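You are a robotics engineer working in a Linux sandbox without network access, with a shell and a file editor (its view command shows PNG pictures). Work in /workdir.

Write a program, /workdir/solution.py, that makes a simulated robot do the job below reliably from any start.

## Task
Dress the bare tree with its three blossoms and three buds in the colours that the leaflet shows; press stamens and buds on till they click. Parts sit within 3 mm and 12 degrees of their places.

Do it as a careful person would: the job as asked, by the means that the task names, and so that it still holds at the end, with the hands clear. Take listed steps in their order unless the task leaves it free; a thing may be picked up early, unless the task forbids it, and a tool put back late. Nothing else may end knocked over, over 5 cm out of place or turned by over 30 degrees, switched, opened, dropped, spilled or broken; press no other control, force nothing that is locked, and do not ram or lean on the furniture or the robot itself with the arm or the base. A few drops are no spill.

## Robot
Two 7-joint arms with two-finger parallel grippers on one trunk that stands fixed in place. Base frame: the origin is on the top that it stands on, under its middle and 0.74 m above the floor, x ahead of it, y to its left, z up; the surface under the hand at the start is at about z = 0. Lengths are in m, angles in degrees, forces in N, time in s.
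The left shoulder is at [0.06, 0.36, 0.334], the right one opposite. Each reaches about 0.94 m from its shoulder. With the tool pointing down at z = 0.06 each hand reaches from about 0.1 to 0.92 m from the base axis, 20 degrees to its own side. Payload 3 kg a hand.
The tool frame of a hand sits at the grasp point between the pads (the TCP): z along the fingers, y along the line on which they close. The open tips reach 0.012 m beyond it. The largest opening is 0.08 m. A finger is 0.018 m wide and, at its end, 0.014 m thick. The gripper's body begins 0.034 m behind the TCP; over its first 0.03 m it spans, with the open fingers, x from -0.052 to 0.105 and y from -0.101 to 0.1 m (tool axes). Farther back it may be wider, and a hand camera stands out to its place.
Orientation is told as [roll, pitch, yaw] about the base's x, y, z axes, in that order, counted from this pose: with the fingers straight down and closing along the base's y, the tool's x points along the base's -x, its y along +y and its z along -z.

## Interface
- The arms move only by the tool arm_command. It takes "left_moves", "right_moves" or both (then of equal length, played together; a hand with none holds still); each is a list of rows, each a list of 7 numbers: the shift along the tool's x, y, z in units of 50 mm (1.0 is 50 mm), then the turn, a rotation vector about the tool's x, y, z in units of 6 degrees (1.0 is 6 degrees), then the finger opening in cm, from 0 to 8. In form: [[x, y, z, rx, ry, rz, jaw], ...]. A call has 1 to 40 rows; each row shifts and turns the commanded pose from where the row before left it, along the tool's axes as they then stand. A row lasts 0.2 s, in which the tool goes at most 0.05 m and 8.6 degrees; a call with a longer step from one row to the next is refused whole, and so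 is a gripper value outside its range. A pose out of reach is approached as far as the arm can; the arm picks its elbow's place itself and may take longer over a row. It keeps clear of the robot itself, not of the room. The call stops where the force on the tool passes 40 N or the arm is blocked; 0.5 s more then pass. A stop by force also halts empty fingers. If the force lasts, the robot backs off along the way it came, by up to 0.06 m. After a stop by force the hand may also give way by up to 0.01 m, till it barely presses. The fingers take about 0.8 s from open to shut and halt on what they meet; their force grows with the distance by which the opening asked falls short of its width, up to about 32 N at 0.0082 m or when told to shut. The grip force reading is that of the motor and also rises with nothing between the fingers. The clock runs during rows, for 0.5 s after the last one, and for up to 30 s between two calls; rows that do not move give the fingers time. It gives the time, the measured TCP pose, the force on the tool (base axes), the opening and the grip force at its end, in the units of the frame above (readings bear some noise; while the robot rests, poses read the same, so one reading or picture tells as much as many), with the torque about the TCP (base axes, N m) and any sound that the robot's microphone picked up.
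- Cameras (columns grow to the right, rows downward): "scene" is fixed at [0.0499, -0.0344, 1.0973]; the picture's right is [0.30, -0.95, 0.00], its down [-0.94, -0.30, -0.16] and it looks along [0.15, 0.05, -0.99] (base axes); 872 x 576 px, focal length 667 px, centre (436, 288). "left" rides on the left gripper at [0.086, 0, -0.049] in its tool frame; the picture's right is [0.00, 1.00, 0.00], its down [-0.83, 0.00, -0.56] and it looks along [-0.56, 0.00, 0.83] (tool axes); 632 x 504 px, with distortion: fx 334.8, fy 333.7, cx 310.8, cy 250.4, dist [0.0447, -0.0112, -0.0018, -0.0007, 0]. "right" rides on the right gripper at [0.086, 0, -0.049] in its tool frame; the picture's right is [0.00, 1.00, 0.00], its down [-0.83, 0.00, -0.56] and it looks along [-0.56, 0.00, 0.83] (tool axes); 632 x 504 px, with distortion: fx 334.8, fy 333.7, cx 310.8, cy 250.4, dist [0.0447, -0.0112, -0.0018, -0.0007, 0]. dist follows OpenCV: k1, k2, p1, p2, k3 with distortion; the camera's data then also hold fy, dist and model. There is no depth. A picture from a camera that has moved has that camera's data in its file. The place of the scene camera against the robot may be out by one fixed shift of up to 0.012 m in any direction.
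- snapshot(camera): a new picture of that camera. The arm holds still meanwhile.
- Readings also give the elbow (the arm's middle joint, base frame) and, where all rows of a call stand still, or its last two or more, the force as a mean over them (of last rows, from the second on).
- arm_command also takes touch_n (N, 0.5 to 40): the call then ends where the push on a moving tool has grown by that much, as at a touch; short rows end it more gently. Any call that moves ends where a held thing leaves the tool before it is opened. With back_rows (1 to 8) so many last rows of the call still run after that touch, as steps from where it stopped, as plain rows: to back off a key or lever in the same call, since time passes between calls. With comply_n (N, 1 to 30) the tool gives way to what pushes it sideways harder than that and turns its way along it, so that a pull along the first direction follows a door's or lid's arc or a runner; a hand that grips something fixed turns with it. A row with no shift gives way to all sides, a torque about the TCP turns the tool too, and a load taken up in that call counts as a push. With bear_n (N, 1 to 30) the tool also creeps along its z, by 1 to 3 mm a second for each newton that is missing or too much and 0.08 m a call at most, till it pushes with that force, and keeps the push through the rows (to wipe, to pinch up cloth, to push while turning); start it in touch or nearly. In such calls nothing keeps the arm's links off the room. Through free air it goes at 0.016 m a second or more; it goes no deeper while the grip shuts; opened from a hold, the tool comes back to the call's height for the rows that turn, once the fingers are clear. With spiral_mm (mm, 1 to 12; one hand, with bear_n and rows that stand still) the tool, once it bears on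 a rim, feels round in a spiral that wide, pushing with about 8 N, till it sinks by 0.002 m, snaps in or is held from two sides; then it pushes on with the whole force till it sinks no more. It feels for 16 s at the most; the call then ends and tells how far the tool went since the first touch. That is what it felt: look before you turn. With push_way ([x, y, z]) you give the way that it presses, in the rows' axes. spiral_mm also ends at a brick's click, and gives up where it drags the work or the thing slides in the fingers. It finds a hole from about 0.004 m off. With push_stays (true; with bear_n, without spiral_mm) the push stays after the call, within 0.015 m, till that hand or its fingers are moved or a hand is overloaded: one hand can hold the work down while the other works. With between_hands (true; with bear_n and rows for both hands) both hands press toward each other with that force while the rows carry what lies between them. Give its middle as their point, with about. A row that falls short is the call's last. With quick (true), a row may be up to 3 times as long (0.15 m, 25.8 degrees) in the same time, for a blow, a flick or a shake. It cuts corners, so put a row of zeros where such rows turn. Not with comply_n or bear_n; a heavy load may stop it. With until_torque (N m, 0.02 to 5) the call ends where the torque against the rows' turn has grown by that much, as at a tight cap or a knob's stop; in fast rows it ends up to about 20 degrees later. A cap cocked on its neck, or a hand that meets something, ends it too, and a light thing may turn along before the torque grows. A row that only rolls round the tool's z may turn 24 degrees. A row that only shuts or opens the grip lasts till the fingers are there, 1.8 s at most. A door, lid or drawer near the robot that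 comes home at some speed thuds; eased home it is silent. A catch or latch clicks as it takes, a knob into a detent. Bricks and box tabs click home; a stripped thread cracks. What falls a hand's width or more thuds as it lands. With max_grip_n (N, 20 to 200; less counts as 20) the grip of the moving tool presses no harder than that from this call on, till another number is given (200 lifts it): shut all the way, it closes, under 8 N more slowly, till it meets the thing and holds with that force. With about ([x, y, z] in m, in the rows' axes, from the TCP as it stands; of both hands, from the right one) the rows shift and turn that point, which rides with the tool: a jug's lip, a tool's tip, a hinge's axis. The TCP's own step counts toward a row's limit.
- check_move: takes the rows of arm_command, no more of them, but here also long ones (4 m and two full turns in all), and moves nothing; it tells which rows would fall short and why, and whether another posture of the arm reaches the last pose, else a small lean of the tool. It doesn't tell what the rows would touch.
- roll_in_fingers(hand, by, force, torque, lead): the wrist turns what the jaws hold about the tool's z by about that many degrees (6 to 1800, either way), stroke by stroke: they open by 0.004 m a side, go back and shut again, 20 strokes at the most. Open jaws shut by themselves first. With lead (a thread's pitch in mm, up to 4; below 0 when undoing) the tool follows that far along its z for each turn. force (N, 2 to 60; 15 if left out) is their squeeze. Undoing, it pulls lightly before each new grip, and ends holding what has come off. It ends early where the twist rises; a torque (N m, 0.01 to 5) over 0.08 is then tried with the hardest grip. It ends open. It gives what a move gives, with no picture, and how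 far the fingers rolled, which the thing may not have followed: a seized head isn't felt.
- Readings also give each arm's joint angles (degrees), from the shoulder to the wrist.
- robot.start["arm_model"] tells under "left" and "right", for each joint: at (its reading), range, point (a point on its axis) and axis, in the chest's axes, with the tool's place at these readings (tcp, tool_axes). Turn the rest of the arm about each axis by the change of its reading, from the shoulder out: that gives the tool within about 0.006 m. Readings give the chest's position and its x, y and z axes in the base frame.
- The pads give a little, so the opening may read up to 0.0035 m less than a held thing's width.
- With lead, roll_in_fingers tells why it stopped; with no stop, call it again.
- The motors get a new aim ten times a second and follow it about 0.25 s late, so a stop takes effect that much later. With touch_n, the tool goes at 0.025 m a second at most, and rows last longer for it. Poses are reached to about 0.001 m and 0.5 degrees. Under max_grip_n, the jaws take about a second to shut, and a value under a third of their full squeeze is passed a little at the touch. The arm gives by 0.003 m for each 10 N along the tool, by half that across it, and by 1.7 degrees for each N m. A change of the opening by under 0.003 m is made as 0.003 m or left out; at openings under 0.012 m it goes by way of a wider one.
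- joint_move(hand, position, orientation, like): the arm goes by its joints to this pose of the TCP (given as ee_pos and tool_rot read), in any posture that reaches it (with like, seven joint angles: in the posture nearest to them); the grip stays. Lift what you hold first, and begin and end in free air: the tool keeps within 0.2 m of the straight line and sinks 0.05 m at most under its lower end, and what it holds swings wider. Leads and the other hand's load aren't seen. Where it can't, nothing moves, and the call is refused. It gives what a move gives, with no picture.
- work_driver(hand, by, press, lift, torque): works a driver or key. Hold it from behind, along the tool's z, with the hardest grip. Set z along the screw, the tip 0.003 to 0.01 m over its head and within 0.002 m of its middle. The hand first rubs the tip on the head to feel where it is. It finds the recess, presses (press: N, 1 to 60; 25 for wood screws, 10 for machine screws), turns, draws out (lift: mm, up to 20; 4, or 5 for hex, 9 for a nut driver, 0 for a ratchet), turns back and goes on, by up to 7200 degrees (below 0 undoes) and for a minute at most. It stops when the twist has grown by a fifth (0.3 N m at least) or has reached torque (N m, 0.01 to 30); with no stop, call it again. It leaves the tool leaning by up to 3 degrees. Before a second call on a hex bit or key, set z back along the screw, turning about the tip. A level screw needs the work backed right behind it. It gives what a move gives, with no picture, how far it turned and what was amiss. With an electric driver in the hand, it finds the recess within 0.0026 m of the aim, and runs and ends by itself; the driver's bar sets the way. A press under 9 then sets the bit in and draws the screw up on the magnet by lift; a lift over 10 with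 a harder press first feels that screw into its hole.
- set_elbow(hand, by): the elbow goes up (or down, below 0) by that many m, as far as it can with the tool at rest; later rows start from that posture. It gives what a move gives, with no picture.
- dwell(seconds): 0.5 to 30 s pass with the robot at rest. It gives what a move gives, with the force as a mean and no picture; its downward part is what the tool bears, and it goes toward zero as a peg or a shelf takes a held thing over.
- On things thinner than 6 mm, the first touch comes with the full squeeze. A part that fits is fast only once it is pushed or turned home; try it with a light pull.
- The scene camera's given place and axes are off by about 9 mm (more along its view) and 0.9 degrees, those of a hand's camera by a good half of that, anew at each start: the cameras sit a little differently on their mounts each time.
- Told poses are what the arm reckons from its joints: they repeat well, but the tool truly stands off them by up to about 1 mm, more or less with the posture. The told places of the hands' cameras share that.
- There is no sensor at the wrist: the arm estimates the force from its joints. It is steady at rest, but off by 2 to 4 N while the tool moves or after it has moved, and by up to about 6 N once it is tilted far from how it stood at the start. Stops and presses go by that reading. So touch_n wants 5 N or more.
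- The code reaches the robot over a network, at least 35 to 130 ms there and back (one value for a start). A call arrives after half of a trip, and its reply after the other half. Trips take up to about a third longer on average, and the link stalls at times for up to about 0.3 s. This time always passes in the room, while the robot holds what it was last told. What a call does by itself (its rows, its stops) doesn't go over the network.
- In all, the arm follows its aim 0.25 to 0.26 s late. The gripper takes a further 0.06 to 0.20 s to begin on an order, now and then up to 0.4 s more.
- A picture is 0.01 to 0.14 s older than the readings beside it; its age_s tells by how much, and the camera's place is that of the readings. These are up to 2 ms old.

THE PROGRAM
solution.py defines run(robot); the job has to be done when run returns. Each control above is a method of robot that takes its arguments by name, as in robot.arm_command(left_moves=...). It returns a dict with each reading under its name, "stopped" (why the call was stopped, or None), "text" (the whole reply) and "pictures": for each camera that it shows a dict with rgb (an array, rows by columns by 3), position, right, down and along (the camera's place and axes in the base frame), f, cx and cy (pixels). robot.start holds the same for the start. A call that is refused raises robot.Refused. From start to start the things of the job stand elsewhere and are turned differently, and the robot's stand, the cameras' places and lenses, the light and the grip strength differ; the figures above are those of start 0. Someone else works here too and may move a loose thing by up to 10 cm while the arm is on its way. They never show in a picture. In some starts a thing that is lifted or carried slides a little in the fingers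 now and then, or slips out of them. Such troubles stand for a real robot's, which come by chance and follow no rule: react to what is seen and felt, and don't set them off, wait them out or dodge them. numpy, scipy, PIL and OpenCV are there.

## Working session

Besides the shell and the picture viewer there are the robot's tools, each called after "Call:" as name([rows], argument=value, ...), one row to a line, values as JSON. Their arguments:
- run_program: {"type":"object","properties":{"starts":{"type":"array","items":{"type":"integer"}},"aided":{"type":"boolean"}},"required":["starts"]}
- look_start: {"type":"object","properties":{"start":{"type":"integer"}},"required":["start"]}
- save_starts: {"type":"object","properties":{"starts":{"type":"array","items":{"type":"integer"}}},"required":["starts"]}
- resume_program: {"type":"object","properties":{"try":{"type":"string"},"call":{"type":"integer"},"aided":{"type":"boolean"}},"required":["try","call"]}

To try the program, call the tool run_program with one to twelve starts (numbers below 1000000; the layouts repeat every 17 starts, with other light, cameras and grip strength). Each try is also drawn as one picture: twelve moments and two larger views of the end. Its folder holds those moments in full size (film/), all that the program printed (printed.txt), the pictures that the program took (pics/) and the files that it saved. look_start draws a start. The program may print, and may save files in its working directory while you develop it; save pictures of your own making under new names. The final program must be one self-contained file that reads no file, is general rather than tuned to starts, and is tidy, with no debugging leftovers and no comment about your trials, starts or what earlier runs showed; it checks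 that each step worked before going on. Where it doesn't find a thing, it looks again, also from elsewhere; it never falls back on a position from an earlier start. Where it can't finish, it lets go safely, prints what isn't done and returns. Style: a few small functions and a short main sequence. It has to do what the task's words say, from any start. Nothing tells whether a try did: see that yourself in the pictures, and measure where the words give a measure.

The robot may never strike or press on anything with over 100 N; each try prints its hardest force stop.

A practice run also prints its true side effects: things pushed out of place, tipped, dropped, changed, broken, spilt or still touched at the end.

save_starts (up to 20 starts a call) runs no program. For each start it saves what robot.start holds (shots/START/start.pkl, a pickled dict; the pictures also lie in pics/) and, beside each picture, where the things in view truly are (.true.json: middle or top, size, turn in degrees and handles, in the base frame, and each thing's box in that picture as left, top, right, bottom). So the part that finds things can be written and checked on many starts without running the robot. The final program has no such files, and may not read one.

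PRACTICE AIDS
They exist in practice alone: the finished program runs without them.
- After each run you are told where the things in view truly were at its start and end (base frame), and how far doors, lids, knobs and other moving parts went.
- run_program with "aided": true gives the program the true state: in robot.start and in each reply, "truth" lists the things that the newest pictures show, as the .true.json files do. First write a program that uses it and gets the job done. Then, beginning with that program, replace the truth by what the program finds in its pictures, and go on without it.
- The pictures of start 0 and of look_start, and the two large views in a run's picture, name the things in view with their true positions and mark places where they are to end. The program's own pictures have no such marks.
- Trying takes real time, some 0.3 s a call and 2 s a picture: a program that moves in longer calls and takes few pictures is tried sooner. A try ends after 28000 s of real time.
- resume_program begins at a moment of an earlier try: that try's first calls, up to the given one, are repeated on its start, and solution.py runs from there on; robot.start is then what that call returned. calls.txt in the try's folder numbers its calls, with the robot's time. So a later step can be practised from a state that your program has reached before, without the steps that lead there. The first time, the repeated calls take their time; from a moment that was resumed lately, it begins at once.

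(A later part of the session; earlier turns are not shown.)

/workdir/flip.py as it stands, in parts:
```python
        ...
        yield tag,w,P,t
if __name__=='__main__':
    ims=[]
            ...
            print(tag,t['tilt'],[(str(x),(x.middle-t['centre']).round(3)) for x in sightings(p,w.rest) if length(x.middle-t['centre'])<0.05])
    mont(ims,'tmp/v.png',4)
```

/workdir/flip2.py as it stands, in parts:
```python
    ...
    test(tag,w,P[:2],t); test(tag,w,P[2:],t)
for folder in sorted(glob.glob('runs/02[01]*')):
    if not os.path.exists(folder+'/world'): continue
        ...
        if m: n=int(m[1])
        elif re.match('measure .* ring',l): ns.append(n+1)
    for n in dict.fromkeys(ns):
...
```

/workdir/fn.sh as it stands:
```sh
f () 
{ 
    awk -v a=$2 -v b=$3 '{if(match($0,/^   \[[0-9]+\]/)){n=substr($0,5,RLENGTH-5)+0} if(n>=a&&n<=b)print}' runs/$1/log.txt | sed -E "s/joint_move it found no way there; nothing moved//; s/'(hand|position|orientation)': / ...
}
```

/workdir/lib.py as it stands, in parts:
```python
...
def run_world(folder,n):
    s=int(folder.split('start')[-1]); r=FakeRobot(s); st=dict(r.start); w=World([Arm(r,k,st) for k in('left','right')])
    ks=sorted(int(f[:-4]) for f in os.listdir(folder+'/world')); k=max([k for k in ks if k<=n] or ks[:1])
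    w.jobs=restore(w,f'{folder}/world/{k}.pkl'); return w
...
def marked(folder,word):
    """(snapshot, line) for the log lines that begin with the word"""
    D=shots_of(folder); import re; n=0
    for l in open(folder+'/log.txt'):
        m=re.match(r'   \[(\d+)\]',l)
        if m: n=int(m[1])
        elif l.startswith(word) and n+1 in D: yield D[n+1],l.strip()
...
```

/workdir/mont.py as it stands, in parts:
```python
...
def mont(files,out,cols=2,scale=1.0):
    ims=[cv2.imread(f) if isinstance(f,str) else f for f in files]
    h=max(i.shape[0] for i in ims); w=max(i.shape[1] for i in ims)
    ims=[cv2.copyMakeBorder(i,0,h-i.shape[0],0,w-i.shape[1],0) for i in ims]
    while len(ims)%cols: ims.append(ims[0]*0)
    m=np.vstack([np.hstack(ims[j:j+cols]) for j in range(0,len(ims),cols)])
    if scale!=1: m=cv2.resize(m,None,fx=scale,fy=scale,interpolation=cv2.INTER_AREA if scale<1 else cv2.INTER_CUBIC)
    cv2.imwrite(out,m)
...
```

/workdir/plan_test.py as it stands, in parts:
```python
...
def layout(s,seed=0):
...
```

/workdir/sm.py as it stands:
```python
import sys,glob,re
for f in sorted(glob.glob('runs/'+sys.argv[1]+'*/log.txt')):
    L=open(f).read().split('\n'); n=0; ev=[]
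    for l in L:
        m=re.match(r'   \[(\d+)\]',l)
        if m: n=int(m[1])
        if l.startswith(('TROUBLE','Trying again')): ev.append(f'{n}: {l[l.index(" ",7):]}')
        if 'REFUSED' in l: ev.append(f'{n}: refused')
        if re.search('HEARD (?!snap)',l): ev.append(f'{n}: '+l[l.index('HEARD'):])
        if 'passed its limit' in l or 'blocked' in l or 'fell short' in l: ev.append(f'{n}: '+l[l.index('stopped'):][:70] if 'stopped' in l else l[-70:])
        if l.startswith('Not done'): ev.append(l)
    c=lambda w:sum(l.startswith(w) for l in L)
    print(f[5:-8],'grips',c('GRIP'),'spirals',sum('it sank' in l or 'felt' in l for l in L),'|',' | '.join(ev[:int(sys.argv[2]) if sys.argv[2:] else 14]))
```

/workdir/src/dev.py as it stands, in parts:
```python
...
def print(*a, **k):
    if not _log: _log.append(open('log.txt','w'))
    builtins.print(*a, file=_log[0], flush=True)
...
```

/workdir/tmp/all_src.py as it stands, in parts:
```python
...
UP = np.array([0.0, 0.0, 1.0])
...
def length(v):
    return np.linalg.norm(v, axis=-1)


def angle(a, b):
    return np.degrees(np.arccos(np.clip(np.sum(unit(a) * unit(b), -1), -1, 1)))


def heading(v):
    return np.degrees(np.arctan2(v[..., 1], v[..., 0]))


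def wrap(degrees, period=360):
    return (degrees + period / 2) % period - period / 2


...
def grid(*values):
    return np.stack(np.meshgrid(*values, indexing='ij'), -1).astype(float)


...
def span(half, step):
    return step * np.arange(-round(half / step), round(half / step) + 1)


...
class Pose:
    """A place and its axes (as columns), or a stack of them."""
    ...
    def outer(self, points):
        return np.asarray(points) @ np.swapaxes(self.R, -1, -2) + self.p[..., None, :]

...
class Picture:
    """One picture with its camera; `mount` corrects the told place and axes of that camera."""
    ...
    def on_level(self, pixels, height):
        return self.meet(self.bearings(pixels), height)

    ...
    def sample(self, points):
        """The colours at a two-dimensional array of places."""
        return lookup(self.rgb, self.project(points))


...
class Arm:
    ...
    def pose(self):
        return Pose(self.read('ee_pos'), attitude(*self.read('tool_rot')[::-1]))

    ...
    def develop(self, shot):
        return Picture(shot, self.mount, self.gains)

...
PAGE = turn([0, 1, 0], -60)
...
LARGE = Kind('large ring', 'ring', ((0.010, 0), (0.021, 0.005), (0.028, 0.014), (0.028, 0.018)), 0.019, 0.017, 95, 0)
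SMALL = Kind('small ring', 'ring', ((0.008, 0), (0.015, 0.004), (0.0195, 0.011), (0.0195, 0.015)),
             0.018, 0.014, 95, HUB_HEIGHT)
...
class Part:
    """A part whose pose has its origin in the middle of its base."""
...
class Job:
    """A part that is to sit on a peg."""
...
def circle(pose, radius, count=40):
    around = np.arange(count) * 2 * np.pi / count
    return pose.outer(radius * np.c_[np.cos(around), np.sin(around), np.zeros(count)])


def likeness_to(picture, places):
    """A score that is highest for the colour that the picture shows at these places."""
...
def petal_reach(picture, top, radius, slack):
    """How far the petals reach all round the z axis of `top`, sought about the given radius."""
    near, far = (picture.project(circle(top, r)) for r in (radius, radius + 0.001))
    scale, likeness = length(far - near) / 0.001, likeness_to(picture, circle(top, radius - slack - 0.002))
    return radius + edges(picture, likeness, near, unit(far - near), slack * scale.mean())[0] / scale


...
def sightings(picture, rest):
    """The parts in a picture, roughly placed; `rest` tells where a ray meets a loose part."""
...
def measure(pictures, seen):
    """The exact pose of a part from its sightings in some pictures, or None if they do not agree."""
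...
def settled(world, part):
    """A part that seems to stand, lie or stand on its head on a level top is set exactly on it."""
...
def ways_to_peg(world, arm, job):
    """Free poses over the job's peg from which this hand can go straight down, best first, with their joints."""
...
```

```bash
cd /workdir && python sm.py 024; . fn.sh; f 024_start8 55 150 130 | awk '!/joint (left|right)|track/' | grep -v "^   \[" ; ls runs/024_start8/film | tail -4
```

```text
024_start8 grips 25 spirals 3 | 168: refused | 253: refused | 255: refused | 256: refused | 380:  the pink bud did not get down to its spot. | 437: refused
measure red large ring 0.83 [0.2379 0.5296 0.008 ] [-0.0017 -0.0397 -0.9992]
GRIP red large ring [0.2379 0.5296 0.018 ] [ 0. -0. -1.] left regrips 1 cost 212
still there red large ring True [  0.   0. -10.] 0.83
measure red large ring 0.94 [0.3528 0.3253 0.0175] [-0.0516 -0.0046  0.9987]
GRIP red large ring [0.3528 0.3253 0.009 ] [0. 0. 1.] right regrips 0 cost 40
still there red large ring True [-0.6  1.1  0. ] 1.0
in fingers red large ring was [-0.4  0.  19.2] is [-1.5 -0.5 18.6] [0.4 0. ] 1.0
threaded [ 0.  -0.1  1.4]
sits red large ring on peg 2 True [ 0.3 -0.2  0.2] 0.89
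RESULT red large ring on peg 2 True
KEPT 93
JOB white large ring on peg 3
measure white large ring 1.0 [0.4068 0.5238 0.0079] [ 0.0527 -0.0385 -0.9979]
GRIP white large ring [0.4068 0.5238 0.018 ] [ 0. -0. -1.] left regrips 1 cost 216
still there white large ring True [  0.    0.  -10.1] 1.0
measure white large ring 0.91 [0.3901 0.5264 0.0086] [-0.0261 -0.0217  0.9994]
GRIP white large ring [0.3901 0.5264 0.    ] [0. 0. 1.] left regrips 0 cost 25
still there white large ring True [-0.2 -1.   0. ] 0.96
in fingers white large ring was [-0.5  0.  19.1] is [-1.8 -0.1 18.5] [0.1 0.1] 0.96
threaded [-0.  -0.2  1.3]
sits white large ring on peg 3 True [ 0.2 -0.1  0.5] 0.82
RESULT white large ring on peg 3 True
KEPT 129
JOB white small ring on peg 1
measure white small ring 0.8 [0.208  0.3933 0.0159] [0.04   0.0346 0.9986]
GRIP white small ring [0.208  0.3933 0.009 ] [0. 0. 1.] left regrips 1 cost 133
still there white small ring True [-0.3 -0.2  0. ] 1.0
measure white small ring 0.95 [0.3616 0.3118 0.0167] [-0.0189  0.0453  0.9988]
GRIP white small ring [0.3616 0.3118 0.009 ] [0. 0. 1.] right regrips 0 cost 40
08_680s.png
09_794s.png
10_882s.png
11_1001s.png
```

View /workdir/runs/024_start8/film.png

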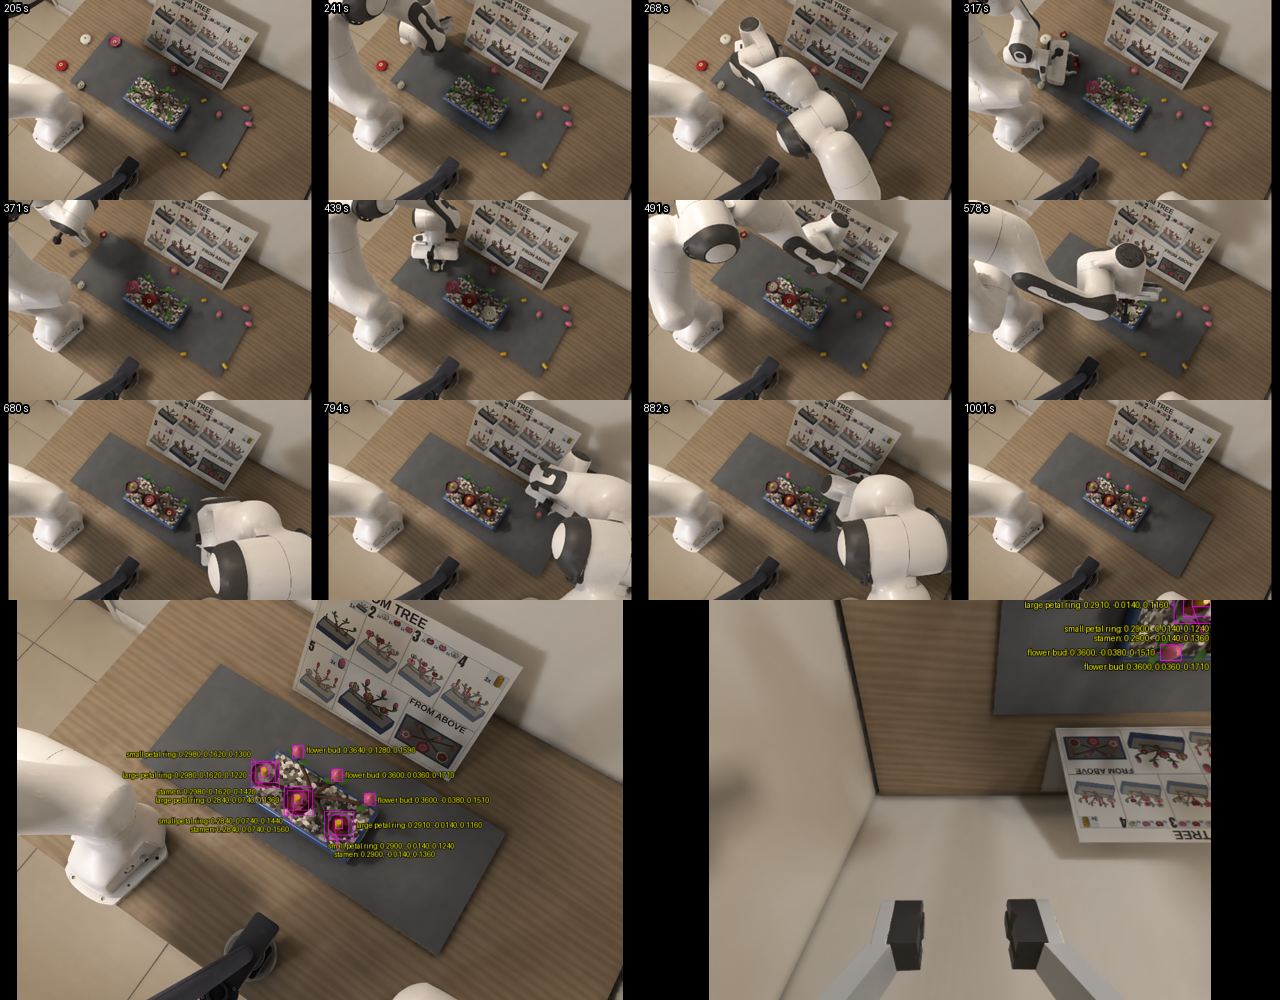

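```bash
cd /workdir && export OMP_NUM_THREADS=1; python - <<'E'
from lib import *
folder='runs/021_start9'; D=pickle.load(open(folder+'/D.pkl','rb')); w=run_world(folder,0)
ks=min(int(f[:-4]) for f in os.listdir(folder+'/world')); d=[d for d in D if d['n']<=ks][-1]
p=w.arms[d['h']=='right'].develop(d['pic']); page=w.panel@Pose(np.zeros(3),PAGE)
im=p.sample(page.outer(grid(-span(0.04,0.00015),-span(0.075,0.00015),[0])[:,:,0]))
a=cv2.imread('start0/pics/000_scene.png'); print(a.shape)
f=cv2.imread('runs/024_start8/film.png')[730:870,220:400]
mont([np.clip(im[...,::-1]*1.6,0,255).astype(np.uint8),cv2.resize(f,None,fx=4,fy=4,interpolation=cv2.INTER_CUBIC),a],'tmp/v.png',1)
E
cat start0/pics/000_scene.json | head -c 600; ls start0 start0/pics shots/0 shots/0/pics; python -c "
import json;d=json.load(open('shots/0/pics/000_scene.true.json'));print(str(d)[:1500])"
```

```text
(576, 872, 3)
{"position": [0.0499, -0.0344, 1.0973], "right": [0.2991, -0.9542, 0.0], "down": [-0.9424, -0.2954, -0.157], "along": [0.1499, 0.047, -0.9876], "f": 667.2, "cx": 436.0, "cy": 288.0, "age_s": 0.041}shots/0:
pics
start.pkl

shots/0/pics:
000_left.json
000_left.png
000_left.true.json
000_right.json
000_right.png
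000_right.true.json
000_scene.json
000_scene.png
000_scene.true.json

start0:
pics

start0/pics:
000_left.json
000_left.png
000_right.json
000_right.png
000_scene.json
000_scene.png
{'time_s': 0.0, 'things': [{'name': 'large petal ring', 'centre': [0.392, 0.259, 0.014], 'size': [0.056, 0.056, 0.018], 'yaw': 5.0, 'tilt': 31, 'foot_top_z': [-0.009, 0.038], 'box': [312, 114, 340, 146]}, {'name': 'small petal ring', 'centre': [0.302, 0.036, 0.017], 'size': [0.039, 0.039, 0.015], 'yaw': 83.0, 'tilt': 0, 'foot_top_z': [0.009, 0.024], 'box': [428, 206, 451, 230]}, {'name': 'large petal ring', 'centre': [0.478, -0.055, 0.018], 'size': [0.056, 0.056, 0.018], 'yaw': 115.0, 'tilt': 0, 'foot_top_z': [0.009, 0.027], 'box': [506, 118, 539, 150]}, {'name': 'small petal ring', 'centre': [0.14, 0.071, 0.008], 'size': [0.039, 0.039, 0.015], 'yaw': 23.0, 'tilt': 0, 'foot_top_z': [0.0, 0.015], 'box': [378, 295, 402, 319]}, {'name': 'large petal ring', 'centre': [0.429, 0.133, 0.018], 'size': [0.056, 0.056, 0.018], 'yaw': 166.0, 'tilt': 0, 'foot_top_z': [0.009, 0.027], 'box': [389, 113, 422, 146]}, {'name': 'small petal ring', 'centre': [0.562, 0.155, 0.008], 'size': [0.039, 0.039, 0.015], 'yaw': 114.0, 'tilt': 0, 'foot_top_z': [0.0, 0.015], 'box': [405, 47, 428, 69]}, {'name': 'stamen', 'centre': [0.123, -0.262, 0.007], 'size': [0.014, 0.014, 0.022], 'yaw': 11.0, 'tilt': 90, 'foot_top_z': [-0.001, 0.015], 'box': [578, 372, 594, 382]}, {'name': 'flower bud', 'centre': [0.529, -0.405, 0.011], 'size': [0.021, 0.021, 0.031], 'yaw': -162.0, 'tilt': 90, 'foot_top_z': [0.0, 0.021], 'box': [720, 159, 741, 174]}, {'name': 'stamen', 'centre': [0.451, -0.305, 0.016], 'size': [0.014, 0
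```

View /workdir/tmp/v.png

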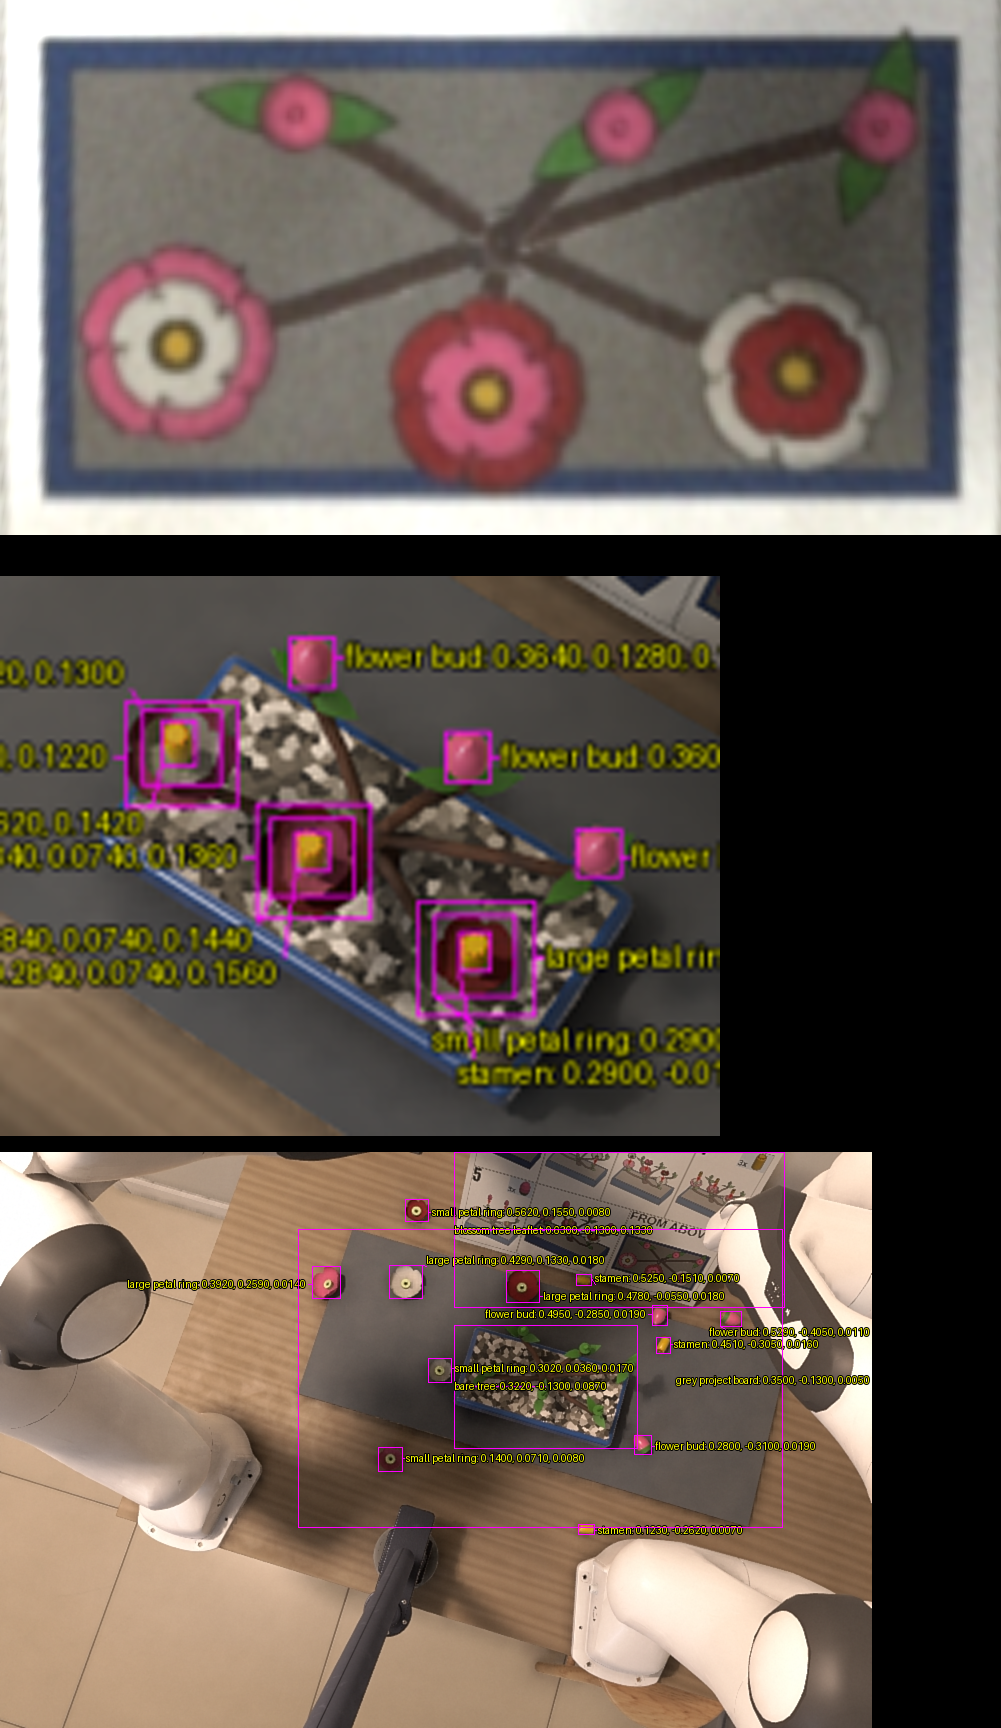

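```bash
cd /workdir && export OMP_NUM_THREADS=1; cat > ph0.py <<'E'
from lib import *
import re
out=[]
for folder in sorted(glob.glob('runs/02[01]*'))+sorted(glob.glob('runs/019*')):
    if not os.path.exists(folder+'/world'): continue
    D=pickle.load(open(folder+'/D.pkl','rb')); w=run_world(folder,0); n=0; ns=[]
    for l in open(folder+'/log.txt'):
        m=re.match(r'   \[(\d+)\]',l)
        if m: n=int(m[1])
        elif re.match('measure .* ring',l): ns.append(n+1)
    for n in dict.fromkeys(ns):
        i=[d['n'] for d in D].index(n); dd=D[i-1:i+1]; P=[w.arms[d['h']=='right'].develop(d['pic']) for d in dd]
        aim=P[0].on_level(P[0].middle,0.015)[0]
        t=min([t for t in dd[0]['truth'] if 'ring' in t['name']],key=lambda t:length(aim-t['centre']),default=None)
        if not t or t['tilt']>2: continue
        S=[min([x for x in sightings(p,w.rest) if x.kind.family=='ring'],key=lambda x:length(x.middle-t['centre']),default=None) for p in P]
        if None in S or max(length(x.middle-t['centre']) for x in S)>0.03: continue
        m=measure(P,S)
        if m:
            m=settled(w,m); arm=w.arms[dd[0]['h']=='right']
            out.append(([d['pic'] for d in dd],arm.mount,arm.gains,m.kind.name,m.colour,m.pose.p,m.pose.R,t['yaw']))
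pickle.dump(out,open('tmp/phase.pkl','wb')); print(len(out))
E
python ph0.py; cat > ph1.py <<'E'
from lib import *
S=[([Picture(p,m,g) for p in ps],Part(LARGE if 'large' in k else SMALL,c,Pose(p,R)),y) for ps,m,g,k,c,p,R,y in pickle.load(open('tmp/phase.pkl','rb'))]
def report(name,f):
    e=np.array([f(P,r)-y for P,r,y in S]); mean=np.degrees(np.angle(np.exp(5j*np.radians(e)).mean()))/5; e=wrap(e-mean,72)
    print(name,'mean',mean.round(1),'std',e.std().round(1),np.sort(abs(e))[-5:].round(),[str(S[k][1]) for k in np.argsort(abs(e))[-2:]],flush=True)
def harm(v): 
    a=np.arange(v.shape[-1])*2*np.pi/v.shape[-1]; return np.degrees(np.angle(((v-v.mean(-1,keepdims=True))*np.exp(5j*a)).sum()))/5
if __name__=='__main__':
  for dz in (0,0.002,0.004):
    for dr in (0.001,0.002):
        report(f'reach {dz} {dr}',lambda P,r:harm(np.array([petal_reach(p,r.pose@Pose((r.kind.height-dz)*UP,np.eye(3)),r.kind.radius-dr,0.003) for p in P])))
        def like(P,r):
            return harm(np.array([np.clip(likeness_to(p,circle(r.pose@Pose(0.005*UP,np.eye(3)),0.013))(p.sample(circle(r.pose@Pose((r.kind.height-dz)*UP,np.eye(3)),r.kind.radius-dr+0.001,120)[None]))[0],-1.5,0) for p in P]))
        report(f'like  {dz} {dr}',like)
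E
python ph1.py
```

```text
98
reach 0 0.001 mean 4.4 std 1.9 [4. 5. 5. 6. 8.] ['white small ring', 'white small ring']
like  0 0.001 mean 9.5 std 4.3 [ 8.  8.  9. 10. 23.] ['red small ring', 'white small ring']
reach 0 0.002 mean 3.8 std 1.9 [5. 5. 5. 6. 6.] ['pink small ring', 'pink small ring']
like  0 0.002 mean 4.0 std 2.9 [ 4.  4.  6. 10. 22.] ['white small ring', 'white small ring']
reach 0.002 0.001 mean 4.6 std 1.5 [4. 4. 5. 5. 5.] ['white small ring', 'white small ring']
like  0.002 0.001 mean 7.7 std 2.5 [ 5.  5.  5.  6. 15.] ['red small ring', 'white small ring']
reach 0.002 0.002 mean 4.4 std 2.1 [5. 5. 7. 7. 8.] ['white small ring', 'white small ring']
like  0.002 0.002 mean 4.0 std 3.7 [ 6.  6.  7. 21. 23.] ['white small ring', 'white small ring']
reach 0.004 0.001 mean 5.1 std 1.9 [4. 4. 5. 7. 8.] ['pink small ring', 'white small ring']
like  0.004 0.001 mean 7.6 std 2.2 [5. 5. 5. 5. 5.] ['pink small ring', 'pink small ring']
reach 0.004 0.002 mean 5.6 std 4.6 [11. 11. 12. 13. 26.] ['white small ring', 'white large ring']
like  0.004 0.002 mean 5.9 std 4.9 [ 6. 10. 11. 27. 29.] ['white small ring', 'white small ring']
```

```bash
cd /workdir && export OMP_NUM_THREADS=1; cat > t2.py <<'E'
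from plan_test import *
for s in (0,1,2,5,7,13):
    r,w=layout(s,0); w.loose=[]; line=f'{s} {w.pot.p[:2]}'
    for job in [Job(p,k,'x') for k in(LARGE,SMALL) for p in range(3)]:
        for a in w.arms:
            y=np.array([heading(t.R[:,1])-90 for t,j in ways_to_peg(w,a,job)])
            worst=max(abs(wrap(y-m,72)).min() for m in range(72)) if len(y) else -1
            line+=f' {a.name[0]}{len(y)}/{worst:.0f}'
        line+=' |'; w.done.append(job)
    print(line)
E
python t2.py
```

```text
0 [ 0.32 -0.13] l23/2 r21/3 | l31/2 r31/2 | l3/18 r0/-1 | l30/2 r31/2 | l31/2 r31/2 | l30/2 r0/-1 |
1 [0.32 0.02] l22/3 r20/3 | l31/2 r30/2 | l4/18 r4/18 | l31/2 r30/2 | l31/2 r30/2 | l30/2 r30/2 |
2 [0.32 0.07] l0/-1 r20/3 | l30/2 r30/2 | l4/18 r4/18 | l0/-1 r31/2 | l30/2 r30/2 | l30/2 r31/2 |
5 [ 0.32 -0.03] l22/3 r20/3 | l30/2 r31/2 | l4/18 r4/18 | l30/2 r30/2 | l30/2 r31/2 | l31/2 r30/2 |
7 [ 0.27 -0.03] l23/2 r20/3 | l31/2 r30/2 | l3/18 r0/-1 | l30/2 r31/2 | l31/2 r30/2 | l30/2 r0/-1 |
13 [0.27 0.02] l0/-1 r19/3 | l30/2 r31/2 | l3/18 r4/18 | l0/-1 r30/2 | l30/2 r31/2 | l30/2 r30/2 |
```

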